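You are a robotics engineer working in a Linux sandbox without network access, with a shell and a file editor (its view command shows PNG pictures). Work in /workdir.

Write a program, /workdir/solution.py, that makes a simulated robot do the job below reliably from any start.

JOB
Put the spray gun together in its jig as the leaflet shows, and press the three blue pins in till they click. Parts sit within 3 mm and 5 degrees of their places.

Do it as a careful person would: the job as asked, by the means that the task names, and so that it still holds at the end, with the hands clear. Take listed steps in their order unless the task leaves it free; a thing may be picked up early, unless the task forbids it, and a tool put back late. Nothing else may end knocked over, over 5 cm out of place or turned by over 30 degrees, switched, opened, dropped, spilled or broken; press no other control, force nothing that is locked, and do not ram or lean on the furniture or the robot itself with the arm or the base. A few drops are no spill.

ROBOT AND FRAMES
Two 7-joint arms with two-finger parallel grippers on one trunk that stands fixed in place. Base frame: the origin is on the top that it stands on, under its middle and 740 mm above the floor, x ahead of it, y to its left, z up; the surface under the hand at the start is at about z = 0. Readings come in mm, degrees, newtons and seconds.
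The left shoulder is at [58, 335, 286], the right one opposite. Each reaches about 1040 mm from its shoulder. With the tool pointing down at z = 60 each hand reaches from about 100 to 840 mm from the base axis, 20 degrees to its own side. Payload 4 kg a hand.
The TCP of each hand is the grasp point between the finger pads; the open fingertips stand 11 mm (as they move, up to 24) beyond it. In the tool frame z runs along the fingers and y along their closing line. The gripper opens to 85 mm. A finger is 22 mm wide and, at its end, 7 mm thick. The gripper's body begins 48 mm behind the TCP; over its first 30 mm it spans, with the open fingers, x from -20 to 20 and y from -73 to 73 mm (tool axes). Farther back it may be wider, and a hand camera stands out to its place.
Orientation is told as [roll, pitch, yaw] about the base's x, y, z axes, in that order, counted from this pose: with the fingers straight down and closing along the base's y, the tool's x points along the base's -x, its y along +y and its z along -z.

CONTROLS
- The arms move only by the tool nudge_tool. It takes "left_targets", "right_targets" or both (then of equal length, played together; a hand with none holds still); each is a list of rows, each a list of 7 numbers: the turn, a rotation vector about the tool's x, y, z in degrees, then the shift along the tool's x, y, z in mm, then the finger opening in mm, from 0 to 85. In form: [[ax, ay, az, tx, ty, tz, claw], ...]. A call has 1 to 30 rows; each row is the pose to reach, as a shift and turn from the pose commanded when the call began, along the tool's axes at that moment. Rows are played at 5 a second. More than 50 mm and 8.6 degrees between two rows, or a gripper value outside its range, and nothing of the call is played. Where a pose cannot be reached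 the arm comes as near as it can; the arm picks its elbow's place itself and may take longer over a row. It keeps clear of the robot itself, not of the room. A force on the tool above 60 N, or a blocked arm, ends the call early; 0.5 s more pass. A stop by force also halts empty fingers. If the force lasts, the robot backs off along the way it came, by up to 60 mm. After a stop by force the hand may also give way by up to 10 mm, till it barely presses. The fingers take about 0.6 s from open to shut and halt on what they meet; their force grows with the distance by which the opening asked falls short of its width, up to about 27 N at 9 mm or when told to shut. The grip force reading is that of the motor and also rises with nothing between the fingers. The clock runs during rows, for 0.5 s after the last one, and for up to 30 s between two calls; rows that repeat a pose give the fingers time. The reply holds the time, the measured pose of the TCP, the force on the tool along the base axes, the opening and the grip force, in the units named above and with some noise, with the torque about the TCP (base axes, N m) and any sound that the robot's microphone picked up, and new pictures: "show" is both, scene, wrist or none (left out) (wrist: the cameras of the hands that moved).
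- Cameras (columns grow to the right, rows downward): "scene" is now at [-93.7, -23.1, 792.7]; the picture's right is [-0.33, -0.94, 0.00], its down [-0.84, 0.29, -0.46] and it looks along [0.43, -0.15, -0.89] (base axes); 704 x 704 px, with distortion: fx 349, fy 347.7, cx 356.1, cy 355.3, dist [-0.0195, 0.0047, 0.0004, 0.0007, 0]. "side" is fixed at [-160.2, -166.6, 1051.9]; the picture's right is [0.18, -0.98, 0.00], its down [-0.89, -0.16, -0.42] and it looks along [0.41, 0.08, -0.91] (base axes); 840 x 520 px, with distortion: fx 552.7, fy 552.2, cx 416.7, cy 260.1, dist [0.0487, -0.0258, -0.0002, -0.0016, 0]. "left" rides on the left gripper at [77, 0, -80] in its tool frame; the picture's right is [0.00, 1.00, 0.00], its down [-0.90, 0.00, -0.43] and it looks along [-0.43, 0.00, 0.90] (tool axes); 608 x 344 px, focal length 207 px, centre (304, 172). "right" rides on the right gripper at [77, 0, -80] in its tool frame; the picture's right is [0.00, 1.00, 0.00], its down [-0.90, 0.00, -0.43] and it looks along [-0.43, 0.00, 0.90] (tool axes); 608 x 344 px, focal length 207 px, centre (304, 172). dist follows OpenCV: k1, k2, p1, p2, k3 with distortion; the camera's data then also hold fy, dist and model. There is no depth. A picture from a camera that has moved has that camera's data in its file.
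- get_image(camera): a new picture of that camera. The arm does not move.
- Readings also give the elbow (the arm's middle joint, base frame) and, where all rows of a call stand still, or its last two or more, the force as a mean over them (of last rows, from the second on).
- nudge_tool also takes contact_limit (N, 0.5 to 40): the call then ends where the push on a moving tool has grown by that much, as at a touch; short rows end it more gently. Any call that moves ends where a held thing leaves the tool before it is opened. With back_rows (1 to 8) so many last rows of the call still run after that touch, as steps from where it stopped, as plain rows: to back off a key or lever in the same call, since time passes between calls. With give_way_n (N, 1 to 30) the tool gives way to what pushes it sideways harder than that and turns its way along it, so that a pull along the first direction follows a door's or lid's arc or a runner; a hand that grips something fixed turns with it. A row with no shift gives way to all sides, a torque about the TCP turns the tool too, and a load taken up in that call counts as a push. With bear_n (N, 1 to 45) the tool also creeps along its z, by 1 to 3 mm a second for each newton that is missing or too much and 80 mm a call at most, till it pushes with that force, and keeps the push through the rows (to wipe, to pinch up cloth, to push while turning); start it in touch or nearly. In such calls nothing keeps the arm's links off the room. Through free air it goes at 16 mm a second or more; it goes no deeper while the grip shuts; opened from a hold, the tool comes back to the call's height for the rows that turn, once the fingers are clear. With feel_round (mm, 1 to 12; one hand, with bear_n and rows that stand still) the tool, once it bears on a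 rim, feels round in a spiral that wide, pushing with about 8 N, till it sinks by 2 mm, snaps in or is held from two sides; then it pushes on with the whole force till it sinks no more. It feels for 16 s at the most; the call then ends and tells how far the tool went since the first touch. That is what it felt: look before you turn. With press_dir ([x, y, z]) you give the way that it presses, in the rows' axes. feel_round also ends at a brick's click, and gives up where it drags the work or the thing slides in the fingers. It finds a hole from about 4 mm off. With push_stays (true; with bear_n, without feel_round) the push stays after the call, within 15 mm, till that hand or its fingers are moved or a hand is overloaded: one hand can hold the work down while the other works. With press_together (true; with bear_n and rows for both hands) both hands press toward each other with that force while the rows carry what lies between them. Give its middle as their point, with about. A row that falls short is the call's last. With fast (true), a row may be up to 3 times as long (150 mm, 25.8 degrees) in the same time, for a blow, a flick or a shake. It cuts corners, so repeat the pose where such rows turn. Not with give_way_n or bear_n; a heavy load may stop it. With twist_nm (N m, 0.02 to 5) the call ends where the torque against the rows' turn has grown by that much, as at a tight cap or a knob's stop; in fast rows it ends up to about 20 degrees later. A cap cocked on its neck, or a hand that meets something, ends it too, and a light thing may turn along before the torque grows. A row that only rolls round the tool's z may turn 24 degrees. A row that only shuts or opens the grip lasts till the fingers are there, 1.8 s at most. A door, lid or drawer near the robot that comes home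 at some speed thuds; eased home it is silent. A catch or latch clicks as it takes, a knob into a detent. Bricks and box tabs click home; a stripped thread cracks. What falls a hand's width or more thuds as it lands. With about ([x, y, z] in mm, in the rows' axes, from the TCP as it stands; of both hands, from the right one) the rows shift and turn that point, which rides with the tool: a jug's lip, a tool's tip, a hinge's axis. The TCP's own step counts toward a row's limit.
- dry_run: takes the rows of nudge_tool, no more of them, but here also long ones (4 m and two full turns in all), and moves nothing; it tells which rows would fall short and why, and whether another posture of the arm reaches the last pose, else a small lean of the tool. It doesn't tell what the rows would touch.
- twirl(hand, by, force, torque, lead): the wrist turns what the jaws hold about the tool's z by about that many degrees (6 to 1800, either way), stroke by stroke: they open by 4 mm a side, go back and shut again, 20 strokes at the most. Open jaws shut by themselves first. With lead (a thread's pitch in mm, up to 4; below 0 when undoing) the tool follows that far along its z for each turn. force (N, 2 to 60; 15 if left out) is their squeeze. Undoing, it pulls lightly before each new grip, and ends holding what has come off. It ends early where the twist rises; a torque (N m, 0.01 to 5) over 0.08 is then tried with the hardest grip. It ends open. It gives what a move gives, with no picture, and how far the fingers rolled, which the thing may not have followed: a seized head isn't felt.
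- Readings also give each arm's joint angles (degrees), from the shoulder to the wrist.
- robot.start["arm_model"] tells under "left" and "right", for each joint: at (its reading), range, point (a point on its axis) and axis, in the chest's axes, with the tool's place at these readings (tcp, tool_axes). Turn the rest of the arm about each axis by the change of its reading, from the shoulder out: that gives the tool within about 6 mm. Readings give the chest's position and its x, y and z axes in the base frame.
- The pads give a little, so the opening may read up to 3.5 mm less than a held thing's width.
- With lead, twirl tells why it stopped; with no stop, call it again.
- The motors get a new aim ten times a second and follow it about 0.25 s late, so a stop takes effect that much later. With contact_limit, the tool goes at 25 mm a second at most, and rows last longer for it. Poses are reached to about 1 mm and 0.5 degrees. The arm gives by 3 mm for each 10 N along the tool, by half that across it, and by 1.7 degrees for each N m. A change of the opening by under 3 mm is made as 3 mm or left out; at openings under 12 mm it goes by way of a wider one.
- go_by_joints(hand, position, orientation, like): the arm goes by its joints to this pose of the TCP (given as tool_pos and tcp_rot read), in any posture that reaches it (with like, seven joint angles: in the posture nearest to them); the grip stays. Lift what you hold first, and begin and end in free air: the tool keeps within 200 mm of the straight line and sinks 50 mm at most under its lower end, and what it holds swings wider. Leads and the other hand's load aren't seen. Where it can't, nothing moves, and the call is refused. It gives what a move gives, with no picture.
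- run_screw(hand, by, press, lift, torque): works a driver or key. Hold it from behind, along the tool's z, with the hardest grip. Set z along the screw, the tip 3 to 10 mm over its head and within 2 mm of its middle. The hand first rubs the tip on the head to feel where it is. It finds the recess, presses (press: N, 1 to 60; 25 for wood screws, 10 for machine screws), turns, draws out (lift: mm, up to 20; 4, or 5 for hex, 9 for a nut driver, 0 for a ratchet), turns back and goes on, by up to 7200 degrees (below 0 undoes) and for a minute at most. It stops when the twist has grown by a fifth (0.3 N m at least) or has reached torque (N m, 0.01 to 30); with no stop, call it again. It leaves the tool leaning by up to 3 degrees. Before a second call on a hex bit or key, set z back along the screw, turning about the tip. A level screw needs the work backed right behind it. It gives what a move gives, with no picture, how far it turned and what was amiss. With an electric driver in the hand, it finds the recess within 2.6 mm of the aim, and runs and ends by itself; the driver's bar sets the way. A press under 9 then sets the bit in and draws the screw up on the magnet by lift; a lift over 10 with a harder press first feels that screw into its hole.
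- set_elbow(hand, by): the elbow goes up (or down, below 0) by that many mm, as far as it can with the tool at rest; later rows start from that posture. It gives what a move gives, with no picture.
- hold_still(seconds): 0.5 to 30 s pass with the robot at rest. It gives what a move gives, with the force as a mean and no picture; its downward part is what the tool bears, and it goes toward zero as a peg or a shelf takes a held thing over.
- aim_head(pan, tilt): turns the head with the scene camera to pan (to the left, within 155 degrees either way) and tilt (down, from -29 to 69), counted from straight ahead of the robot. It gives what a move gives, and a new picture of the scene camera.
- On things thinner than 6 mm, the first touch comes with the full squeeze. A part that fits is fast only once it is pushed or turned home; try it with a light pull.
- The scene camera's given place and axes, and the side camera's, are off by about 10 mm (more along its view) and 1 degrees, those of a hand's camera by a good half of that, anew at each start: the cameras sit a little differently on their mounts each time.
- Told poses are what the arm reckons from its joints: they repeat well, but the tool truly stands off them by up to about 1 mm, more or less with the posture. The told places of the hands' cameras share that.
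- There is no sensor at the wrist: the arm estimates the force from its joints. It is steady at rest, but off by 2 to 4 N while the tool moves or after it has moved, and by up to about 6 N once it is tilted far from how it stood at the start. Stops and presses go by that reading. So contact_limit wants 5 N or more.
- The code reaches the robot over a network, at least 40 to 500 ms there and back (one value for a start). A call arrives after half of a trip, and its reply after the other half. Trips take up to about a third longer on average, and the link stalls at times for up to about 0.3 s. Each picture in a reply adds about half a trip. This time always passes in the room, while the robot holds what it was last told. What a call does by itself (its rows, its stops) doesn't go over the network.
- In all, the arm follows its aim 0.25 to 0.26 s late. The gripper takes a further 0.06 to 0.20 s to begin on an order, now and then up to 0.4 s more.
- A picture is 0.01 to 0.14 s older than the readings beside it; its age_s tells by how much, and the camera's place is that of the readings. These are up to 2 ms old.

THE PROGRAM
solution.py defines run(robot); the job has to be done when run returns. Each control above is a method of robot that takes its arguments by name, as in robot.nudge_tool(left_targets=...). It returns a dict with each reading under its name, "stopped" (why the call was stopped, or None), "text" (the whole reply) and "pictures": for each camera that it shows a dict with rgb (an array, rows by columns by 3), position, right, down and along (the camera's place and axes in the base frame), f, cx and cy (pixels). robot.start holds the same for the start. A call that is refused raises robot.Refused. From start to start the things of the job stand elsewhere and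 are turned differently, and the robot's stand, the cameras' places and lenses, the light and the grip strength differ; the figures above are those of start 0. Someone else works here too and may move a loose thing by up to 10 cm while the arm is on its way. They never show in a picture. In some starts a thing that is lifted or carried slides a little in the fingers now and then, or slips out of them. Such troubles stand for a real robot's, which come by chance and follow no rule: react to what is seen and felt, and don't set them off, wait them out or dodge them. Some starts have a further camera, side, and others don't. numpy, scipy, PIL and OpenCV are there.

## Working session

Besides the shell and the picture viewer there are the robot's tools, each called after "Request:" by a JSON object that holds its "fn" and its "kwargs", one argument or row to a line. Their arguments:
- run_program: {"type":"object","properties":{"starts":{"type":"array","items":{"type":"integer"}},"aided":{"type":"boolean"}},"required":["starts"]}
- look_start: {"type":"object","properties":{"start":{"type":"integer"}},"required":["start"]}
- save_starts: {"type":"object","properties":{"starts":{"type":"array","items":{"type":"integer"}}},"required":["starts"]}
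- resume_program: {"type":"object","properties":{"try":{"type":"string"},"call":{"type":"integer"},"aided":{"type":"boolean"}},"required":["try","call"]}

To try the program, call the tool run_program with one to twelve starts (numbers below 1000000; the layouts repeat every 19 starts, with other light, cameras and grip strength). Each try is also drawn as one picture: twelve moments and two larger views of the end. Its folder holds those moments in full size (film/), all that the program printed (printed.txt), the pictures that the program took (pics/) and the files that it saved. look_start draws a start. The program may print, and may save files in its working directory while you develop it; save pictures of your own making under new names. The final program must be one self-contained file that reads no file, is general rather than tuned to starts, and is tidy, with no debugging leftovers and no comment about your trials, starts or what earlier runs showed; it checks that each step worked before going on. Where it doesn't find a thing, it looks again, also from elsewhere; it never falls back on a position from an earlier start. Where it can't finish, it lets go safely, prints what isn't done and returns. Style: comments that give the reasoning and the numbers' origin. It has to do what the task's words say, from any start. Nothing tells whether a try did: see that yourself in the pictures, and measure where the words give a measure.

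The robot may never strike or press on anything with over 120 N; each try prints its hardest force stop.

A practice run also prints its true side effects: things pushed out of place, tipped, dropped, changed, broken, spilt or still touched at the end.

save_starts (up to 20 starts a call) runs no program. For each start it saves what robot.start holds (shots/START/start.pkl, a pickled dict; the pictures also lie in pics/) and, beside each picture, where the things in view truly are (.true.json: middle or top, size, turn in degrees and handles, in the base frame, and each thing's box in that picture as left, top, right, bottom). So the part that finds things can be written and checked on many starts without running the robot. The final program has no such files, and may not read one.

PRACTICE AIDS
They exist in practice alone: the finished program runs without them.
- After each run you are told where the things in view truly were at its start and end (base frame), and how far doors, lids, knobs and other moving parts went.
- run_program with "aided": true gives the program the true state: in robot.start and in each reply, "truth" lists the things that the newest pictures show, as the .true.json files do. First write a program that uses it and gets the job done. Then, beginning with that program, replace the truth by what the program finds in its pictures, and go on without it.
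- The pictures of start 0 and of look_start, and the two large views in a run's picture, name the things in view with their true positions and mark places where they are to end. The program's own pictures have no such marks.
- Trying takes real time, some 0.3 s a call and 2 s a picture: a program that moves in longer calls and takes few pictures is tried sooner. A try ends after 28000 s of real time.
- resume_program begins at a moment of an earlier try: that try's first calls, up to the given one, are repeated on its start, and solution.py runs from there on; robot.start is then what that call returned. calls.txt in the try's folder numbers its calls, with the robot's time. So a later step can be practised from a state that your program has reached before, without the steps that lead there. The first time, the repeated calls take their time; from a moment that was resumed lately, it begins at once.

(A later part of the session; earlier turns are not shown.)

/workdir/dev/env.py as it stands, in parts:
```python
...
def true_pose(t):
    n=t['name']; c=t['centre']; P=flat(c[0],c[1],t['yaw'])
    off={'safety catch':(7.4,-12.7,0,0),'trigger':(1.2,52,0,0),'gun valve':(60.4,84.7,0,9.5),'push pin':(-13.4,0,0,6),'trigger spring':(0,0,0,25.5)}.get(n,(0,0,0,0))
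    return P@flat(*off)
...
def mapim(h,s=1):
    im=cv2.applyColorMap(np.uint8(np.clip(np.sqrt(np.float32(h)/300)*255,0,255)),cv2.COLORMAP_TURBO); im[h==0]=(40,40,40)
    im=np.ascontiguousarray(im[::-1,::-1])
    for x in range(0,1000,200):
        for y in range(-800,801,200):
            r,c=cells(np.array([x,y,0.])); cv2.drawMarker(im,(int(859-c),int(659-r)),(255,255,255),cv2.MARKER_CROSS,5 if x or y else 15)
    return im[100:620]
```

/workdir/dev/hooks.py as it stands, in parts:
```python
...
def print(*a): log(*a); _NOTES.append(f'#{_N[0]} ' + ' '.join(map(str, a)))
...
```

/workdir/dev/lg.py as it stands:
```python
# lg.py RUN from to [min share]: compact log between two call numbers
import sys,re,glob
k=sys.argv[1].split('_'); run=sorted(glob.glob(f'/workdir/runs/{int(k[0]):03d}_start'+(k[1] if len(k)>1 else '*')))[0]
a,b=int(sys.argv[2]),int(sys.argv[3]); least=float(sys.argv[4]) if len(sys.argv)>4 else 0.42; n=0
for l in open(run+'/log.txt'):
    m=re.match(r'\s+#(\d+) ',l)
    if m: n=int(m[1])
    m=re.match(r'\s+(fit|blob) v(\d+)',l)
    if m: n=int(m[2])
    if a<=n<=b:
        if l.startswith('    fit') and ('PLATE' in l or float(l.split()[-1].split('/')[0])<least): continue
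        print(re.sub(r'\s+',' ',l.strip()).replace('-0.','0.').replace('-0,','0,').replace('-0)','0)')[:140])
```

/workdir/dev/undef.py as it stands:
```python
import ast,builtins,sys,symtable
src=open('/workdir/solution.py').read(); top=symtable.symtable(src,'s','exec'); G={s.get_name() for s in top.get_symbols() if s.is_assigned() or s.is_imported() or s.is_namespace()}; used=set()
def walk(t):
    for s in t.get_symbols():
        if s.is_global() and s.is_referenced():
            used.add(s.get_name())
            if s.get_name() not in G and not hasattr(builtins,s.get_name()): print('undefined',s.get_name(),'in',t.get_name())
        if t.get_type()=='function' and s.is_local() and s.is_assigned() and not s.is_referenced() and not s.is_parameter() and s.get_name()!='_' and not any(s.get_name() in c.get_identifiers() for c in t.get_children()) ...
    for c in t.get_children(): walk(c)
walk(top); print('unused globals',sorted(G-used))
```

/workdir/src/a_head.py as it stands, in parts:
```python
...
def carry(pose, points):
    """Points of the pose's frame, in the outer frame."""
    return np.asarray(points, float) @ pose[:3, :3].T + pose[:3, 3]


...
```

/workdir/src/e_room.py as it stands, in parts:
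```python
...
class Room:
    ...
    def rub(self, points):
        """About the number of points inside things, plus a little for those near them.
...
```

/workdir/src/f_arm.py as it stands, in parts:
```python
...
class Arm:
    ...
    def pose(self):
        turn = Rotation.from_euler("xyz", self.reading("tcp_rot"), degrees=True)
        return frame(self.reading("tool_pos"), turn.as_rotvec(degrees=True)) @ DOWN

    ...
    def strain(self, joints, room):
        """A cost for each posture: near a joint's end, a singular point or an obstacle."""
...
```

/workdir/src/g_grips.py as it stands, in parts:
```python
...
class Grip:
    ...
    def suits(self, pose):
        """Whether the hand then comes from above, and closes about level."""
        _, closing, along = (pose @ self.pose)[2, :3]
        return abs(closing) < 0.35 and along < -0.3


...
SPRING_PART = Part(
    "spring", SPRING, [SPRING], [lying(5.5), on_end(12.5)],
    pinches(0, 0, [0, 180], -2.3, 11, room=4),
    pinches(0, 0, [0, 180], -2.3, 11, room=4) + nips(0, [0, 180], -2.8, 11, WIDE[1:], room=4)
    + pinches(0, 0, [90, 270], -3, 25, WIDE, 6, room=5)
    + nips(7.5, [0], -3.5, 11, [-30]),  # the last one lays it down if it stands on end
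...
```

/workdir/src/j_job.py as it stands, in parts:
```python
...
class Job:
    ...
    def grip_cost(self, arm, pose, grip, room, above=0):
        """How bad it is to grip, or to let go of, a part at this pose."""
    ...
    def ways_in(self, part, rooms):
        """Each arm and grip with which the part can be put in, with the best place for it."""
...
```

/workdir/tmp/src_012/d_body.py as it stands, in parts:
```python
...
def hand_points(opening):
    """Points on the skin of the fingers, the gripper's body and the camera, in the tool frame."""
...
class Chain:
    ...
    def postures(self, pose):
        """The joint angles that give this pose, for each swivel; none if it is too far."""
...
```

```bash
cd /workdir; cat src/b_vision.py src/c_parts.py; cat dev/hooks.py dev/build.py dev/t_opt.py
```

```text
# ----------------------------------------------------------------------------
# Pictures, and the fit of a known shape to the edges in them.
# ----------------------------------------------------------------------------

BENCH_RGB = np.array([100.0, 120.0, 100.0])


class Camera:
    """A pinhole with OpenCV's distortion; size is the picture's (columns, rows)."""

    def __init__(self, pose, f, centre, size, dist=None):
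        self.pose, self.f, self.centre, self.size, self.dist = pose, f, centre, size, dist

    @property
    def eye(self):
        return self.pose[:3, 3]

    def depth(self, points):
        return (points - self.eye) @ self.pose[:3, 2]

    def project(self, points):
        local = (points - self.eye) @ self.pose[:3, :3]
        p = local[..., :2] / np.maximum(local[..., 2:], 1.0)
        if self.dist is not None:
            k1, k2, p1, p2, k3 = self.dist
            p = np.clip(p, -1.6, 1.6)  # outside the picture the polynomial folds back
            x, y = p[..., 0], p[..., 1]
            r2 = x * x + y * y
            k = 1 + r2 * (k1 + r2 * (k2 + r2 * k3))
            p = np.stack([x * k + 2 * p1 * x * y + p2 * (r2 + 2 * x * x),
                          y * k + 2 * p2 * x * y + p1 * (r2 + 2 * y * y)], -1)
        return np.clip(p * self.f + self.centre, -2e4, 2e4)

    def on_plane(self, pixels, z):
        """Where these pixels' rays meet the level z; far away for rays that miss it."""
        p = (np.asarray(pixels, float) - self.centre) / self.f
        if self.dist is not None:
            p = cv2.undistortPoints(p.reshape(-1, 1, 2), np.eye(3),
                                    np.array(self.dist)).reshape(p.shape)
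        rays = p @ self.pose[:3, :2].T + self.pose[:3, 2]
        return self.eye + rays * (z - self.eye[2]) / np.minimum(rays[..., 2:], -1e-3)

    def inside(self, pixels, margin=3):
        return ((pixels > margin) & (pixels < self.size - 1 - margin)).all(-1)

    def mask(self, shape, pose, margin=0):
        """The pixels that the shape covers, and those within margin pixels of them."""
        covered = np.zeros(self.size[::-1], np.uint8)
        for piece in shape.pieces:
            corners = carry(pose, piece)
            if self.depth(corners).max() > 0:
                corners = np.int32(np.round(self.project(corners) * 16))
                cv2.fillConvexPoly(covered, cv2.convexHull(corners), 1, shift=4)
        for rings in shape.faces:
            rings = [np.int32(np.round(self.project(carry(pose, r)) * 16)) for r in rings]
            cv2.fillPoly(covered, rings, 1, shift=4)
        return cv2.dilate(covered, np.ones((2 * margin + 1,) * 2)) if margin else covered


def told_pose(picture):
    axes = np.array([picture["right"], picture["down"], picture["along"]], float).T
    return frame(picture["position"], Rotation.from_matrix(axes).as_rotvec(degrees=True))


class View(Camera):
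    """A picture, with the pose of its camera; gains takes out the colour cast."""

    def __init__(self, picture, pose, gains=1.0):
        self.rgb = np.float32(picture["rgb"][..., :3] * gains)
        # The told centre counts from the picture's corner, OpenCV's from a pixel's middle.
        super().__init__(pose, np.array([picture["f"], picture.get("fy") or picture["f"]]),
                         np.array([picture["cx"], picture["cy"]]) - 0.5,
                         np.array(self.rgb.shape[1::-1]), picture.get("dist"))
        self.hidden = np.zeros(self.rgb.shape[:2], np.uint8)  # where the robot is in the way

    def colours(self):
        """The classes of pixels.  Logs of ratios don't change in a shadow; 0 is the bench."""
        rgb = cv2.GaussianBlur(self.rgb, (0, 0), 0.6)
        log = np.log(rgb + 6) - np.log(BENCH_RGB + 6)
        red, blue, light = log[..., 0] - log[..., 1], log[..., 2] - log[..., 1], rgb.mean(2)
        green = red + 0.3 * blue < 0.07  # daylight trades a little red for blue
        brass = (red < 0.5) & (blue < -0.35)
        # A spring's turns are thin, bright and grey, and 7 px apart at the most.
        turns = (morph(log[..., 2], cv2.MORPH_TOPHAT, 7) > 0.22) & (abs(red - blue) < 0.4) & (light > 60)
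        return {name: np.float32(pixels) for name, pixels in {
            "bench": green & (abs(blue - red) < 0.28) & (red > -0.15) & (light > 20),
            "red": (red > 0.55) & (blue > -0.2),
            "blue": blue - red > 0.35,
            "yellow": brass,
            "metal": np.maximum(brass, 0.7 * ~green),  # brass, with steel as a weaker sign
            "wood": (red > 0.24) & (red < 0.5) & (blue > -0.38) & (blue < -0.05),
            "dark": ~green & (light < 95) & (abs(red - blue) < 0.22),
            "white": ~green & (light > 110) & (abs(red - blue) < 0.25),
            "coil": morph(morph(turns, cv2.MORPH_CLOSE, 9), cv2.MORPH_OPEN, 5),
        }.items()}

    def seen(self, points):
        """The pixels of these points, and which of them are in open view."""
        pixels = self.project(points)
        free = sample(self.hidden, pixels, cv2.INTER_NEAREST) == 0
        return pixels, free & self.inside(pixels) & (self.depth(points) > 0)


def colour_gains(picture):
    """The factors that turn this camera's green of the bench into BENCH_RGB."""
    view = View(picture, told_pose(picture))
    ahead = box(np.arange(100, 600, 8), np.arange(-300, 300, 8), (0,))
    pixels, seen = view.seen(ahead)
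    rgb = sample(cv2.blur(view.rgb, (5, 5)), pixels[seen]) + 3
    green = np.log(rgb[:, 1]) - np.log(rgb[:, ::2]).mean(1)
    return BENCH_RGB / (np.median(rgb[green >= min(0.12, np.quantile(green, 0.8))], 0) - 3)


def morph(image, operation, size):
    return cv2.morphologyEx(np.float32(image), operation,
                            cv2.getStructuringElement(cv2.MORPH_ELLIPSE, (size, size)))


def sample(image, pixels, how=cv2.INTER_LINEAR):
    """The image at an array of pixel places."""
    if not pixels.size:
        return np.zeros(pixels.shape[:-1] + image.shape[2:], image.dtype)
    grid = np.float32(pixels).reshape(len(pixels), -1, 2)
    values = cv2.remap(image, grid, None, how, borderMode=cv2.BORDER_REPLICATE)
    return values.reshape(pixels.shape[:-1] + image.shape[2:])


def outline(view, shape, pose, spacing=2.5):
    """Points of the shape on its silhouette, with the outward normals in the picture."""
    points, normals = [], []
    for piece in shape.pieces:
        pixels = view.project(carry(pose, piece))
        hull = cv2.convexHull(np.float32(pixels), returnPoints=False).ravel()
        after = np.roll(hull, -1)
        sides = pixels[after] - pixels[hull]
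        lengths = np.linalg.norm(sides, axis=1)
        ends = np.cumsum(lengths)
        along = np.arange(spacing / 2, min(ends[-1], 3000), spacing)
        k = np.searchsorted(ends, along)
        share = (1 - (ends[k] - along) / lengths[k])[:, None]
        points.append(piece[hull[k]] * (1 - share) + piece[after[k]] * share)
        normals.append(unit(sides[k])[:, ::-1] * [1, -1])
    points, normals = np.vstack(points), np.vstack(normals)
    pixels = view.project(carry(pose, points))
    # What counts is an edge with the shape on one side only, for 3 px each way.
    own = view.mask(shape, pose)
    keep = view.inside(pixels)
    for step, wanted in ((1.6, 0), (3.0, 0), (-1.2, 1)):
        keep &= sample(own, pixels + step * normals, cv2.INTER_NEAREST) == wanted
    return points[keep], normals[keep]


def find_edges(image, tint, pixels, normals, reach):
    """The strongest step along each normal, to a tenth of a pixel, and its height.

    The step is a fall of rgb @ tint going outward, or with no tint any change of colour.
    """
    steps = np.arange(-reach - 1.5, reach + 1.6, 0.5)
    line = pixels[:, None] + steps[:, None] * normals[:, None]
    beside = (normals[:, ::-1] * [1, -1])[:, None]
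    rgb = sum(sample(image, line + k * beside, cv2.INTER_CUBIC) for k in (-1, 0, 1)) / 3
    fall = (rgb[:, :-4] + rgb[:, 1:-3] - rgb[:, 3:-1] - rgb[:, 4:]) / 2
    fall = np.linalg.norm(fall, axis=2) if tint is None else fall @ tint
    best = np.argmax(fall[:, 1:-1], axis=1) + 1
    a, b, c = (fall[np.arange(len(best)), best + k] for k in (-1, 0, 1))
    vertex = np.clip(0.5 * (a - c) / np.minimum(a - 2 * b + c, -1e-6), -1, 1)
    offset = steps[2:-2][best] + 0.5 * vertex
    return pixels + offset[:, None] * normals, np.where((b >= a) & (b >= c), b, 0)


def fit(targets, sigma, reaches=(6, 4, 2.5, 2, 2)):
    """Least-squares fit of shapes to the edges of their pictures.

    A target is (view, shape, place, hidden): place(x) is the shape's pose for the
    unknowns x, which start at zero and stray by about sigma; hidden masks pixels
    that must not be used.  Returns x and, for each target, the number of silhouette
    points in sight and the share of them that lie within a pixel of an edge.
    """
    sigma = np.array(sigma, float)
    x = np.zeros(len(sigma))
    for reach in reaches:
        matches = []
        for view, shape, place, hidden in targets:
            pose = place(x)
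            points, normals = outline(view, shape, pose)
            pixels = view.project(carry(pose, points))
            free = sample(hidden, pixels, cv2.INTER_NEAREST) == 0
            points, normals, pixels = points[free], normals[free], pixels[free]
            edges, height = find_edges(view.rgb, shape.tint, pixels, normals, reach)
            good = height > shape.least_step
            matches.append((points[good], normals[good], edges[good], len(points)))

        def misses(x):
            return [((view.project(carry(place(x), points)) - edges) * normals).sum(1)
                    for (view, _, place, _), (points, normals, edges, _) in zip(targets, matches)]

        now = np.concatenate(misses(x))
        slope = np.stack([(np.concatenate(misses(x + 0.01 * e)) - now) / 0.01
                          for e in np.eye(len(x))], 1)
        step = np.zeros(len(x))
        for scale in reach * np.array([1, 0.5, 0.3, 0.2, 0.2]):
            # Neighbouring points share their errors, so each counts as 0.6 px unsure.
            weight = 1 / (1 + ((now + slope @ step) / scale) ** 2) ** 2 / 0.6 ** 2
            normal = slope.T @ (slope * weight[:, None]) + np.diag(sigma ** -2)
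            step = -np.linalg.solve(normal, slope.T @ (weight * now) + x / sigma ** 2)
        x = x + step
    counts = [match[3] for match in matches]
    shares = [float((np.abs(m) < 1).sum() / max(n, 1)) for m, n in zip(misses(x), counts)]
    return x, counts, shares


def search(view, shape, rest, backdrop="bench", wanted=lambda spot: True):
    """Where the shape may lie as in the pose rest, by its colour: (score, pose), best first.

    Round each blob of the colour, the picture is redrawn as if the camera looked straight
    down, so that the shape's image only shifts as it moves, and matched in every heading.
    The score is the share of the image that has the colour, times the share of a narrow
    ring round it that is backdrop (None: any other colour).  What is out of sight counts
    as 0.35.
    """
    corners = carry(rest, shape.corners)
    middle = (corners.min(0) + corners.max(0)) / 2
    extent = np.linalg.norm((corners - middle)[:, :2], axis=1).max()
    colour = view.colours[shape.colour] * (1 - view.hidden)
    backdrop = view.colours[backdrop] if backdrop else 1 - view.colours[shape.colour]
    _, _, stats, centres = cv2.connectedComponentsWithStats(np.uint8(colour))
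    finds = []
    for area, spot in zip(stats[1:, 4], view.on_plane(centres[1:], middle[2])):
        height, far = view.eye[2] - spot[2], np.linalg.norm(spot - view.eye)
        area *= (view.depth(spot) / view.f[0]) ** 2 * view.depth(spot) / height
        if not 0.07 < area / shape.area < 6 or far > min(3 * height, 1400) or not wanted(spot):
            continue
        cell = (extent + 10 * far / height) / 30
        plan = Camera(frame(view.eye, (180, 0, 0)), height / cell,
                      65 - (spot - view.eye)[:2] * [1, -1] / cell, np.array([131, 131]))
        pixels, seen = view.seen(plan.on_plane(np.dstack(np.mgrid[:131, :131][::-1]), spot[2]))
        own, behind = (np.float32(np.where(seen, sample(image, pixels), 0.35))
                       for image in (colour, backdrop))
        if (behind[35:96, 35:96] > 0.5).mean() < 0.08:
            continue

        def match(yaw):
            pose = flat(*spot[:2], yaw) @ frame(-middle * [1, 1, 0]) @ rest
            image = np.float32(plan.mask(shape, pose)[30:101, 30:101])
            inner, outer = (cv2.dilate(image, np.ones((k, k))) for k in (3, 7))
            ring = outer - inner
            score = (cv2.matchTemplate(own, image / image.sum(), cv2.TM_CCORR)
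                     * cv2.matchTemplate(behind, ring / ring.sum(), cv2.TM_CCORR))
            _, top, _, (column, row) = cv2.minMaxLoc(score)
            return top, yaw, shifted(pose, ((column - 30) * cell, (30 - row) * cell, 0))

        rough = max(map(match, range(0, 360, 9)))[1]
        finds.append(max(map(match, rough + np.arange(-4.5, 5, 1.5)))[::2])
    return sorted(finds, key=lambda find: -find[0])


# ----------------------------------------------------------------------------
# The kit.  Sizes are measured from hand-camera pictures of the parts.  Each part's
# frame is parallel to the gun's when it is in place: the muzzle points along -x,
# the grip hangs along -y, z = 0 is the bench and the origin the jig's middle.
# ----------------------------------------------------------------------------


class Shape:
    """A union of convex pieces, each given by its corners, and of flat faces.

    colour names its class of pixels; rgb @ tint falls by least_step or more at its edge.
    """

    def __init__(self, pieces, colour=None, tint=None, least_step=8, faces=()):
        self.pieces, self.faces = pieces, faces
        self.colour, self.least_step = colour, least_step
        self.tint = None if tint is None else np.float32(tint)
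        self.corners = np.vstack(pieces)
        self.middle = (self.corners.min(0) + self.corners.max(0)) / 2
        self.size = np.ptp(self.corners, axis=0).max()

    def area(self):
        """Seen from above, in square mm."""
        above = Camera(frame((0, 0, 1e4), (180, 0, 0)), 1e4, 250, np.array([500, 500]))
        return float(above.mask(self, np.eye(4)).sum())


def lift(xy, z):
    return np.c_[xy, np.full(len(xy), z)]


def circle(x, y, radius):
    angles = np.arange(20) * np.pi / 10
    return np.c_[x + radius * np.cos(angles), y + radius * np.sin(angles)]


def bar(a, b, radius, z0, z1):
    """An upright bar with round ends at a and b."""
    rim = np.vstack([circle(*a, radius), circle(*b, radius)])
    return np.vstack([lift(rim, z0), lift(rim, z1)])


def box(xs, ys, zs):
    return np.array([(x, y, z) for x in xs for y in ys for z in zs], float)


def rod(x, y, heading, profile):
    """A level turned piece from (x, y, 0) on; profile holds (distance, radius)."""
    rings = [np.c_[np.full(20, along), circle(0, 0, radius)] for along, radius in profile]
    return carry(flat(x, y, heading), np.vstack(rings))


def slab(polygons, profile, *look):
    """A plate with windows; profile holds (inset of the edge, z)."""
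    def inset(corners, by):
        normals = unit(np.roll(corners, -1, 0) - corners)[:, ::-1] * [-1, 1]
        mitre = normals + np.roll(normals, 1, 0)
        return corners + by * mitre / (mitre * normals).sum(1)[:, None]

    faces = [[lift(inset(p, by), z) for p in polygons] for by, z in profile]
    walls = [np.array([face[j][i] for face in faces for i in (k - 1, k)])
             for j, p in enumerate(polygons) for k in range(len(p))]
    return Shape(walls, *look, faces=faces)


OUTLINE = np.array([(-92.9, 89.0), (-92.5, 47.5), (-62.6, 45.1), (-51.9, 32.2), (-34.2, -67.1),
                    (-15.6, -91.5), (51.9, -91.5), (95.1, -82.3), (71.4, 30.4), (75.0, 75.1),
                    (59.0, 91.2)])
WINDOW = np.array([(-39.2, 28.3), (26.8, 28.3), (46.5, -67.6), (-22.2, -67.6)])
POCKET = np.array([(-33.2, 48.7), (-8.3, 48.7), (-8.3, 61.5), (-33.2, 61.5)])  # 14.5 high
CATCH_POST, TRIGGER_POST = (35.2, -79.0), (1.2, 42.4)
PIN_HOLES = [(-72.9, 58.1), (63.2, 63.3), (79.1, -67.0)]
FLOOR, RIM, TOP = 10.0, 20.0, 34.0  # the shell's floor and rim; the tops of posts and cover

PLATE = Shape([box((-106.7, 106.7), (-102.7, 102.7), (0, 6))], "white", (1, 0, 0), 20)
SHELL = slab([OUTLINE, WINDOW], [(1, 6), (0, 7), (0, RIM)], "dark", (-1, -1, -1), 60)
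GUN = slab([OUTLINE, WINDOW], [(1, 6), (0, 7), (0, 33), (1, TOP)], "dark", (-1, -1, -1), 60)
COVER = slab([OUTLINE, WINDOW], [(0, 0), (0, 13), (1, 14)], "dark", (0.8, -2, 0.8), 10)
LABEL = Shape([box((-50.4, 20.4), (64.0, 80.6), (14,))], "white", (1, 1, 1), 60)
CATCH = Shape([bar((0, 0), (0, 0), 7.1, 0, 19), bar((0, 0), (-4.6, 26), 4.5, 0.5, 18.5),
               bar((0, 0), (-17, 0), 4, 0.5, 18.5)], "yellow", (1, 0, -1), 20)
BLADE = [(0, 14), (0, 0), (-4, -37.5), (-2.2, -81.4), (2.7, -119.2)]
TRIGGER = Shape([bar((0, 0), (0, 0), 8.5, 0, 19)]
                + [bar(a, b, 6, 0, 19) for a, b in zip(BLADE, BLADE[1:])], "red", (1, -1, 0), 20)
# The valve's origin is the middle of its brass block, a pin's the top of its head.
TUBES = [(-137.9, 8.5, 180.0), (25.8, -164.35, -80.2)]
NOZZLES = [rod(*end, profile) for end in TUBES for profile in
           ([(0, 8.4), (1, 9.35), (7.4, 9.35), (8.4, 8.4)], [(8.4, 7.1), (18.4, 7.1), (19.4, 6.1)])]
PIPES = Shape([rod(*end, [(-length, 6), (0, 6)]) for end, length in zip(TUBES, (125, 152))])
VALVE = Shape([box((-13.5, 13.5), (-14.7, 14.7), (-9.4, 9.4))] + NOZZLES + PIPES.pieces, "metal")
# Steel and the sides of the block mirror what is round them; these edges are the clean ones.
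BRASS = Shape([box((-13.5, 13.5), (-14.7, 14.7), (9.4,))] + NOZZLES, "yellow", (1, 0, -1), 20)
PIN = Shape([rod(0, 0, 0, [(0, 4.35), (1.4, 5.75), (9, 5.75)]),
             rod(0, 0, 0, [(5, 2.4), (25, 2.4), (26.8, 1.2)])], "blue", (-1, 0, 1), 15)
STUB = Shape([PIN.pieces[0], rod(0, 0, 0, [(5, 2.4), (18, 2.4)])], "blue")  # what shows over a hole
BLOCK = Shape([box((-54.75, 54.75), (-37.75, 37.75), (0, 20))], "wood", (1, -0.75, 0), 12)
SPRING = Shape([rod(0, 0, 0, [(-11.5, 4.8), (11.5, 4.8)])], "coil")  # as it shows; it is 25 x 11


# ---- development hooks ----
import pickle, time as _time, gzip as _gz, os as _os, builtins as _bi, traceback as _tb
np.set_printoptions(suppress=True, linewidth=220, precision=2)
_N = [0]; _S = []; _TRUE = {}; _LOG = open('log.txt', 'w', buffering=1); _NOTES = []; _HELD = [None]
def log(*a): _bi.print(*a, file=_LOG)
def print(*a): log(*a); _NOTES.append(f'#{_N[0]} ' + ' '.join(map(str, a)))
def P(pose): return f"({pose[0,3]:.1f},{pose[1,3]:.1f},{pose[2,3]:.1f}|{heading_and_lean(pose)[0]:.0f},{heading_and_lean(pose)[1][0]:.0f},{heading_and_lean(pose)[1][1]:.0f})"
def PP(pose): return f"({pose[0,3]:.1f},{pose[1,3]:.1f},{pose[2,3]:.1f}|{turn_of(pose).round(1)})"
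def _name(x): return next((k for k, v in globals().items() if v is x), '?')
_OURS = ('safety catch', 'trigger', 'trigger spring', 'gun valve', 'gun cover', 'gun shell', 'parts block')
def _truth(r):
    seen = {}
    for t in r.get('truth') or []:
        seen.setdefault(t['name'], []).append((*t['centre'], t['yaw'], t.get('tilt', 0)))
    for name, now in seen.items():
        old = _TRUE.setdefault(name, list(now))
        for t in now:
            if not any(np.abs(np.subtract(t, o)).max() < 1.5 for o in old):
                if name in _OURS or name == 'push pin' or any(np.abs(np.subtract(t, o))[:3].max() < 60 for o in old) and name == 'leaflet':
                    log('      TRUTH', name, [int(a) for a in t])
                if name in _OURS: old[:] = [t]
                else: old.append(t)
_call = Station.call
def _logged(self, control, **a):
    if not _S: _S.append(self); _truth(self.reply)
    try: r = _call(self, control, **a)
    except Mishap as e: log('   REFUSED', control, np.round(a.get('position', 0)), np.round(a.get('like', 0)), str(e)[:150]); raise
    _N[0] += 1
    side = a.get('hand') or next((k[:-8] for k in a if k.endswith('_targets')), None)
    if side:
        arm = next(x for x in self.arms if x.side == side)
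        extra = f" q{arm.joints.round().astype(int).tolist()}".replace(', ', ',') if 'like' in a else f" gap {arm.gap:.1f} F{arm.reading('force').round(0).astype(int).tolist()}"
        stop = (r['stopped'] or ''); stop = 'TOUCH' if 'as much as was asked' in stop else stop[:90]
        if arm.load and r.get('truth'):
            mid = carry(arm.pose @ arm.load[1], arm.load[0].middle)
            t = min(r['truth'], key=lambda t: np.linalg.norm(t['centre'] - mid)); d = (t['centre'] - mid) @ arm.pose[:3, :3]
            if np.linalg.norm(d) < 30: extra += f" off{d.round(1)}"
        log(f"  #{_N[0]} {r['time_s']:.0f}s {side[0]} {control[:2]} {P(arm.pose)}{extra}", stop, r['heard'] or '')
    _truth(r)
    return r
Station.call = _logged
_view = Station.view
def _viewed(self, arm=None):
    v = _view(self, arm); v.number = _N[0]
    name = arm.side if arm else 'scene'
    pickle.dump(dict(picture=self.reply['pictures'][name], pose=v.pose, gains=self.gains[name], hidden=v.hidden, tool=arm.pose if arm else None, gap=arm.gap if arm else None, load=arm.load[1] if arm and arm.load else None, jig=self.jig, plate=self.plate, mount=arm.mount if arm else None, truth=self.reply.get('truth'), fitted=[PARTS.index(p) for p in self.fitted]), open(f'v{_N[0]:03d}.pkl', 'wb'))
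    return v
Station.view = _viewed
_fit = fit; _K = [0]; _F = []
def fit(targets, sigma, *a, **k):
    x, n, s = _fit(targets, sigma, *a, **k)
    names = [_name(t[1]) for t in targets]
    log(f"    fit v{getattr(targets[0][0], 'number', 0)}", '+'.join(names[:2]), x[:12].round(1), *[f'{b:.2f}/{a}' for a, b in zip(n, s)])
    _F.append([(getattr(t[0], 'number', 0), nm, t[2](x)) for t, nm in zip(targets, names)]); pickle.dump(_F, open('fits.pkl', 'wb'))
    return x, n, s
_options = Job.options
def _opts(self, part, pose, above=0):
    r = _options(self, part, pose, above)
    log('    options', PP(pose), above, *[f"{w.arm.side[0]}{'F' if w.place is None else 'D'}{[*part.grips, *part.ferry, *part.passing].index(w.grip)}:{w.cost:.1f}" for w in r[:4]])
    return r
Job.options = _opts
_blob = fit_blob
def fit_blob(view, shape, pose, *a, **k):
    p, s = _blob(view, shape, pose, *a, **k); log(f"    blob v{view.number}", PP(p), 'moved', (p - pose)[:2, 3].round(1), round(float(s), 2), f'coiled {coiled(view, p):.2f}' if shape is SPRING else '')
    _F.append([(view.number, _name(shape), p)]); pickle.dump(_F, open('fits.pkl', 'wb'))
    return p, s
_sits = Job.sits
def _sat(self, part, view):
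    r = _sits(self, part, view); log('    sits', part.name, r); return r
Job.sits = _sat
_travel = Arm.travel
def _trav(self, goal):
    st = self.station
    def dump(name): pickle.dump(d, _gz.open(name, 'wb', 1))
    d = dict(side=self.side, goal=goal, jig=st.jig, reply={k: v for k, v in st.reply.items() if k not in ('pictures', 'text', 'truth')}, heights=np.float16(st.room(self) and st.heights), load=self.load and self.load[1], shape=self.load and _name(self.load[0])); n = _N[0]
    try: _travel(self, goal)
    except Mishap as e: log('   TRAVEL FAILED', n, P(goal), e); dump(f'x{n:03d}.pkl.gz'); raise
    dump(f't{n:03d}.pkl.gz')
Arm.travel = _trav

class _Saver(pickle.Pickler):
    def persistent_id(self, x):
        if isinstance(x, Part): return ('part', PARTS.index(x))
        if isinstance(x, Grip): return next(('grip', i, [*p.grips, *p.ferry, *p.passing].index(x)) for i, p in enumerate(PARTS) if x in [*p.grips, *p.ferry, *p.passing])
        if isinstance(x, Shape) or (isinstance(x, type) and globals().get(x.__name__) is x):
            if _name(x) != '?': return ('name', _name(x))
        if _S and x is _S[0].robot: return ('robot', 0)
class _Loader(pickle.Unpickler):
    def persistent_load(self, k): return PARTS[k[1]] if k[0] == 'part' else [*PARTS[k[1]].grips, *PARTS[k[1]].ferry, *PARTS[k[1]].passing][k[2]] if k[0] == 'grip' else globals()[k[1]] if k[0] == 'name' else self.robot
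def checkpoint(job, part):
    for v in job.station.overviews: v.__dict__.pop('colours', None)
    if _S:
        with _gz.open(f'ck{_N[0]}.pkl.gz', 'wb', 1) as f: _Saver(f).dump((job, _N[0]))
    log(f'===== {part.name} at call {_N[0]}')
def restore(robot, path):
    L = _Loader(_gz.open(path)); L.robot = robot; job, _N[0] = L.load(); _S.append(job.station)
    return job
_step = Job.step
def _stepped(self, part):
    checkpoint(self, part)
    try: return _step(self, part)
    except Mishap: raise
    except Exception: log(_tb.format_exc()); raise
Job.step = _stepped
_run = run
def run(robot):
    try: _run(robot)
    finally:
        _bi.print(' | '.join(_NOTES)[-600:], f"[{_S[0].reply['time_s']:.0f}s]")
import glob,sys
parts=[open(f).read() for f in sorted(glob.glob('/workdir/src/*.py'))]
parts+=[open(f).read() for f in sys.argv[1:]]
open('/workdir/solution.py','w').write(''.join(parts)); compile(''.join(parts),'solution.py','exec')
exec(open('dev/env.py').read())
class R:
    class Refused(Exception): pass
for n in map(int,sys.argv[1:]):
    R.start=load(f'shots/{n}/start.pkl'); st=Station(R); T={}
    for f in glob.glob(f'shots/{n}/pics/*.true.json'):
        d=json.load(open(f))
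        for t in (d if isinstance(d,list) else d.get('things',d)): T[t['name'],tuple(t['centre'])]=t
    T=list(T.values()); get=lambda name:[t for t in T if t['name']==name]
    st.jig=st.plate=true_pose(get('gun shell')[0]); pic=R.start['pictures']['scene']; v=View(pic,told_pose(pic),st.gains['scene'])
    v.hidden=v.mask(balls_shape(np.vstack([STAND]+[a.chain.body(a.joints) for a in st.arms])+[0,0,0,5]),np.eye(4)); st.take_in(v)
    for t in get('parts block'): st.note_slab(BLOCK,true_pose(t),20)
    st.reply=dict(st.reply); st.reply['left_joint angles']=[7,17,99,99,-17,84,-66]; st.reply['right_joint angles']=[-135,27,-95,96,27,87,58]; st.parked=set(st.arms)
    for a in st.arms: a.mount=np.eye(4)
    job=Job(st); out=[]; t0=time.time()
    for part,name in zip(PARTS,('safety catch','trigger','trigger spring','gun valve','gun cover','push pin')):
        for t in get(name):
            pose=true_pose(t)
            if name=='push pin': pose=flat(*t['centre'][:2],t['yaw'],5.75)@frame((-13.4,0,0))
            w=job.options(part,pose,120)[0]
            out.append(f"{name.split()[-1][:3]} {w.arm.side[0]}{'F' if w.place is None else 'D'}{w.cost:.0f}")
    print(n,' | '.join(out),round(time.time()-t0))
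```

```bash
cd /workdir; cat dev/env.py; python3 dev/build.py dev/hooks.py; python3 dev/undef.py; timeout 550 python3 dev/t_opt.py $(seq 0 18)
```

```text
import sys,glob,json,time; sys.path.insert(0,'dev')
from vw import *
for _f in sorted(glob.glob('src/*.py')): exec(compile(open(_f).read(),_f,'exec'))
np.set_printoptions(suppress=True,linewidth=220,precision=2)
_b=load('tmp/bundle.pkl'); M0=frame(_b['mean'][:3],_b['mean'][3:])
D3='runs/003_start0/';D5='runs/005_start0/'
def draw(view,items,s=4,pad=12,g=.6,whole=False):
    pts=[view.project(carry(p,outline(view,sh,p,1.5)[0])) for sh,p in items]; A=np.vstack(pts)
    if not len(A): return np.zeros((10,10,3),np.uint8)
    lo=np.maximum(A.min(0)-pad,0).astype(int); hi=np.minimum(A.max(0)+pad,view.size).astype(int)
    if whole: lo,hi=np.array([0,0]),view.size
    im=gam(cv2.resize(np.uint8(np.clip(view.rgb[lo[1]:hi[1],lo[0]:hi[0],::-1],0,255)),None,fx=s,fy=s,interpolation=cv2.INTER_CUBIC),g)
    for P,c in zip(pts,[(255,0,255),(0,255,255),(255,255,0),(0,255,0),(0,0,255)]*3):
        for u in (P-lo+.5)*s-.5: cv2.circle(im,(int(round(u[0])),int(round(u[1]))),1 if s>3.5 else 0,c,-1)
    return im
def true_pose(t):
    n=t['name']; c=t['centre']; P=flat(c[0],c[1],t['yaw'])
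    off={'safety catch':(7.4,-12.7,0,0),'trigger':(1.2,52,0,0),'gun valve':(60.4,84.7,0,9.5),'push pin':(-13.4,0,0,6),'trigger spring':(0,0,0,25.5)}.get(n,(0,0,0,0))
    return P@flat(*off)
NAMES={'safety catch':CATCH,'trigger':TRIGGER,'gun valve':VALVE,'push pin':PIN,'gun cover':COVER,'gun shell':SHELL,'parts block':BLOCK}
def getview(run,n):
    d=load(f'{run}/v{n:03d}.pkl'); v=View(d['picture'],d['pose'],d['gains']); v.number=n; v.hidden=d['hidden']; v.d=d; return v
def rundir(k):
    k=str(k).split('_'); return sorted(glob.glob(f'runs/{int(k[0]):03d}_start'+(k[1] if len(k)>1 else '*')))[0]
import gzip,pickle
def gett(run,n): return pickle.load(gzip.open(f'{run}/t{n:03d}.pkl.gz'))
def mapim(h,s=1):
    im=cv2.applyColorMap(np.uint8(np.clip(np.sqrt(np.float32(h)/300)*255,0,255)),cv2.COLORMAP_TURBO); im[h==0]=(40,40,40)
    im=np.ascontiguousarray(im[::-1,::-1])
    for x in range(0,1000,200):
        for y in range(-800,801,200):
            r,c=cells(np.array([x,y,0.])); cv2.drawMarker(im,(int(859-c),int(659-r)),(255,255,255),cv2.MARKER_CROSS,5 if x or y else 15)
    return im[100:620]
unused local inset slab
unused local z slab
unused local j slab
unused local k slab
unused local rays balls_shape
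unused local radius forward
unused local x heading_and_lean
unused local y heading_and_lean
unused local turning paths
unused local skin swing
unused local skin route
unused local back pinches
unused local place calibrate
unused local rest sightings
unused local room sight
unused local ahead hand_over
unused globals ['_HELD', '_K', '_os', '_time', 'hole', 'restore', 'toppled']
0 cat lD5 | tri rD2 | spr rD2 | val rD2 | cov rD4 | pin rF14 | pin rF15 | pin rD8 2
1 cat rD2 | tri rD1 | spr rD1 | val rD1 | cov rD10 | pin rF16 | pin rF16 | pin rF15 2
2 cat rD2 | tri rF42 | spr rD1 | val rD1 | cov rD8 | pin rF15 | pin rD3 | pin rD6 2
3 cat rD2 | tri lD5 | spr rD1 | val rD1 | cov rD8 | pin rF14 | pin rD7 | pin rD5 2
4 cat rD14 | tri rD2 | spr rF25 | val rD1 | cov rD5 | pin rF17 | pin rD5 | pin rF17 2
5 cat lD4 | tri rD1 | spr rD1 | val rD1 | cov rD3 | pin rF15 | pin rD10 | pin lF17 2
6 cat rD1 | tri rD1 | spr rD2 | val rD1 | cov lD9 | pin rF18 | pin rF15 | pin rF14 2
7 cat rD3 | tri rD0 | spr rD1 | val rD1 | cov rD1 | pin lF17 | pin rF14 | pin lD10 2
8 cat rD14 | tri rD0 | spr rD2 | val rD1 | cov rD2 | pin lD8 | pin rF17 | pin rF14 2
9 cat lD6 | tri rD1 | spr rD1 | val rD1 | cov rF20 | pin rF16 | pin rD3 | pin rD6 2
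10 cat rD4 | tri rD1 | spr rF22 | val rD1 | cov rD2 | pin rF15 | pin rF15 | pin rF15 2
11 cat rD3 | tri rD1 | spr rDinf | val rD1 | cov rD1 | pin rF17 | pin rD3 | pin rF14 2
12 cat lD5 | tri lD9 | spr rF20 | val rD3 | cov rD2 | pin lF20 | pin rD6 | pin rF17 1
13 cat lF17 | tri rD3 | spr rD2 | val lD5 | cov rD4 | pin rF14 | pin lD9 | pin rD6 2
14 cat lD4 | tri rD1 | spr rD1 | val rD2 | cov rD3 | pin rD11 | pin rD3 | pin rF22 2
15 cat rD6 | tri rD3 | spr rD1 | val rD3 | cov rD9 | pin rF14 | pin rF16 | pin rF16 2
16 cat rD5 | tri rD1 | spr rD1 | val rD1 | cov rD2 | pin rD5 | pin rF16 | pin lF17 2
17 cat rD2 | tri lD5 | spr rD1 | val rD1 | cov rD1 | pin rF21 | pin lF17 | pin rF16 2
18 cat lD8 | tri rD3 | spr rD3 | val lD6 | cov rD4 | pin rF17 | pin rD4 | pin lF18 2
```

```bash
cd /workdir; cat > tmp/t11.py <<'E'
import sys
src=open('dev/t_opt.py').read()
exec(src)
part=SPRING_PART; t=get('trigger spring')[0]; pose=true_pose(t); print(pose[:3,3], t)
rooms=job.rooms()
for arm in rooms:
    for g in part.grips+part.ferry:
        tool=g.tool(pose)
        print(arm.side, g.suits(pose), round(rooms[arm].rub(np.maximum(carry(tool,hand_points(round(g.opening))),(-np.inf,-np.inf,120))),1), arm.strain(arm.chain.postures(tool),rooms[arm]).min(initial=999), job.grip_cost(arm,pose,g,rooms[arm],120))
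print([ (w.arm.side,w.cost) for w in job.ways_in(part,rooms)])
cv2.imwrite('tmp/a.png',mapim(st.heights))
E
python3 tmp/t11.py 11; grep -n "spring" runs/012_start11/log.txt | head; python3 dev/lg.py 12_11 30 60 | head -70
```

```text
11 cat rD3 | tri rD1 | spr rDinf | val rD1 | cov rD1 | pin rF17 | pin rD3 | pin rF14 2
[422.  232.   25.5] {'name': 'trigger spring', 'centre': [422.0, 232.0, 25.0], 'size': [25.0, 11.0, 11.0], 'yaw': -90.0, 'tilt': 0, 'foot_top_z': [20.0, 31.0], 'box': [88, 88, 110, 96]}
right True 83.6 999.0 inf
right True 83.7 999.0 inf
right True 83.6 999.0 inf
right True 83.7 999.0 inf
right True 64.7 999.0 inf
right True 102.9 999.0 inf
right True 55.1 999.0 inf
right True 112.5 0.62777978560083 inf
right True 103.0 999.0 inf
right True 64.7 999.0 inf
right True 112.6 0.62777978560083 inf
right True 55.0 999.0 inf
right True 67.1 999.0 inf
right True 66.6 999.0 inf
right True 36.2 999.0 inf
right True 59.7 2.3116847307449797 inf
right True 22.5 999.0 inf
right True 67.1 999.0 inf
right True 36.3 999.0 inf
right True 66.6 999.0 inf
right True 22.5 999.0 inf
right True 59.6 2.3116847307449797 inf
right True 37.5 0.6068442305007925 inf
left True 83.6 999.0 inf
left True 83.7 999.0 inf
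left True 83.6 999.0 inf
left True 83.7 999.0 inf
left True 64.7 999.0 inf
left True 102.9 999.0 inf
left True 55.1 999.0 inf
left True 112.5 0.3340989936676925 inf
left True 103.0 999.0 inf
left True 64.7 999.0 inf
left True 112.6 0.33409899366769125 inf
left True 55.0 999.0 inf
left True 67.1 999.0 inf
left True 66.6 999.0 inf
left True 36.2 2.307513504775462 inf
left True 59.7 999.0 inf
left True 22.5 0.6116727256913441 inf
left True 67.1 999.0 inf
left True 36.3 2.4005442636606347 inf
left True 66.6 999.0 inf
left True 22.5 0.8646473131680938 inf
left True 59.6 999.0 inf
left True 37.5 0.3462554960677539 inf
[('right', np.float64(0.31975587070807737)), ('right', np.float64(0.31975587070807737)), ('left', np.float64(0.7850297907656735)), ('left', np.float64(0.7850297907656735))]
58:===== spring at call 39
70:      TRUTH trigger spring [422, 232, 26, -87, 1]
72:      TRUTH trigger spring [422, 232, 52, -87, 1]
74:      TRUTH trigger spring [421, 11, 53, -89, 1]
76:      TRUTH trigger spring [420, -78, 53, -90, 1]
79:      TRUTH trigger spring [420, -79, 20, -90, 1]
84:    sits spring True
119:    sits spring True
210:      TRUTH trigger spring [418, -78, 20, -90, 1]
#30 110s r nu (392.8,115.5,28.3|155,0,0) gap 23.5 F[-2, 0, 1]
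#31 112s r nu (392.4,115.4,27.4|155,0,0) gap 12.5 F[-3, -1, 1]
#32 114s r nu (392.4,116.2,76.1|155,0,0) gap 12.5 F[-1, 1, -1] off[-1.2 0.2 0.2]
TRUTH trigger [369, 122, 58, -110, 0]
#33 116s r go (385.9,31.0,76.0|162,0,0) q[48,39,0,96,0,44,-66] off[-1.3 0.5 0.1]
TRUTH trigger [362, 34, 58, -102, 0]
#34 118s r go (377.5,-96.1,75.3|174,0,0) q[36,31,0,115,0,33,-43] off[-1.8 0.4 0.7]
TRUTH trigger [353, -98, 58, -91, 0]
fit v35 TRIGGER [0.9 0.1 0.2 0.1 -1.3 0.2] 0.99/83
#36 123s r nu (378.2,-95.5,38.1|174,0,1) gap 12.5 F[-3, 1, 2] off[0.7 0.3 0.7]
TRUTH trigger [354, -98, 20, -91, 1]
#37 125s r nu (377.9,-95.7,37.8|174,0,1) gap 18.0 F[-2, 1, -1] off[0.3 0.1 0.5]
#38 128s r nu (377.4,-96.1,81.5|174,0,2) gap 84.8 F[-1, 2, 1]
fit v39 TRIGGER [-1.3 0.7 0. 0. 0. 0.9] 0.88/155
sits trigger True
===== spring at call 39
options (403.4,233.3,25.5|[ 0. 0. -91.5]) 120 rD0:2.1 rD1:2.1 lD0:5.8 lD1:5.8
#40 133s r go (373.3,216.5,81.8|210,0,25) q[68,45,1,90,31,29,-62]
blob v41 (473.7,165.6,5.5|[ 0. 0. -88.4]) moved [0.5 5.7] 0.32 coiled 0.06
blob v41 (472.6,197.0,5.5|[ 0. 0. -88.8]) moved [ 0.7 -5.2] 0.32 coiled 0.10
blob v41 (472.6,197.1,5.5|[ 0. 0. -88.8]) moved [ 0.9 -4.7] 0.32 coiled 0.11
blob v41 (421.8,232.0,25.5|[ 0. 0. -89.6]) moved [0.1 0. ] 0.62 coiled 0.76
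options (421.8,232.0,25.5|[ 0. 0. -89.6]) 0 rD0:3.0 rD1:3.0 lD0:6.6 lD1:6.6
#42 141s r go (421.9,232.0,91.6|90,0,0) q[58,61,2,46,-2,73,-146]
blob v43 (421.3,231.9,25.5|[ 0. 0. -86.6]) moved [0.5 0.1] 0.64 coiled 0.91
#44 146s r nu (421.5,232.2,47.1|93,0,0) gap 18.8 F[-2, 1, 1]
#45 147s r nu (421.6,232.2,47.2|93,0,0) gap 10.8 F[-1, 2, 1]
TRUTH trigger spring [422, 232, 26, -87, 1]
#46 149s r nu (422.0,232.2,74.3|93,0,0) gap 10.8 F[-3, 1, 0] off[0. 0. 0.6]
TRUTH trigger spring [422, 232, 52, -87, 1]
#47 153s r go (421.3,10.9,75.1|91,0,0) q[45,40,3,94,-2,45,-130] off[0.3 0.3 0.4]
TRUTH trigger spring [421, 11, 53, -89, 1]
#48 154s r go (420.0,-78.2,74.6|90,0,0) q[36,35,1,106,-1,39,-124] off[0.4 0. 0.1]
TRUTH trigger spring [420, -78, 53, -90, 1]
#50 159s r nu (419.9,-78.7,42.2|90,0,0) gap 10.5 F[-2, 3, 2] off[ 0.1 0.1 0.5]
TRUTH trigger spring [420, -79, 20, -90, 1]
#51 160s r nu (419.8,-78.8,42.1|90,0,0) gap 16.5 F[-2, 3, 2] off[0. 0.2 0.4]
#52 163s r nu (419.6,-78.6,87.1|90,0,0) gap 85.2 F[-1, 1, -2]
blob v53 (420.0,-75.6,19.7|[ 0. 0. -91.2]) moved [0.5 3.1] 0.58 coiled 0.86
sits spring True
===== valve at call 53
options (468.4,79.5,9.5|[ 0. 0. -88.5]) 120 rD0:0.9 lD0:6.2 rF1:14.8 rF6:14.8
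#54 168s r go (349.3,137.9,155.9|180,0,25) q[71,36,0,92,32,49,-92]
fit v55 BRASS [ 0.4 0.7 0. 0. 0. -1.9] 0.86/56
fit v55 BRASS [ 0.4 0.9 0.2 0.3 0.1 -1.8] 0.84/57
options (467.6,81.3,9.5|[ 0. 0. -87.4]) 0 rD0:0.9 lD0:6.2 rF1:14.8 rF6:14.8
#56 173s r go (423.7,74.3,76.0|192,0,0) q[40,46,-14,83,13,52,-45]
fit v57 BRASS [0.5 0. 0.1 0. 0. 0.2] 0.74/111
fit v57 BRASS [0.2 0. 0.3 0.1 0.4 0.1] 0.82/110
#58 178s r nu (422.5,73.2,30.3|192,0,0) gap 19.5 F[-2, 2, 2]
#59 179s r nu (423.2,74.3,31.1|192,0,0) gap 11.2 F[0, 1, 2]
#60 182s r nu (422.8,73.6,78.7|192,0,0) gap 11.2 F[-1, 1, -3] off[0.4 0.4 0.2]
TRUTH gun valve [381, 137, 57, -88, 0]
```

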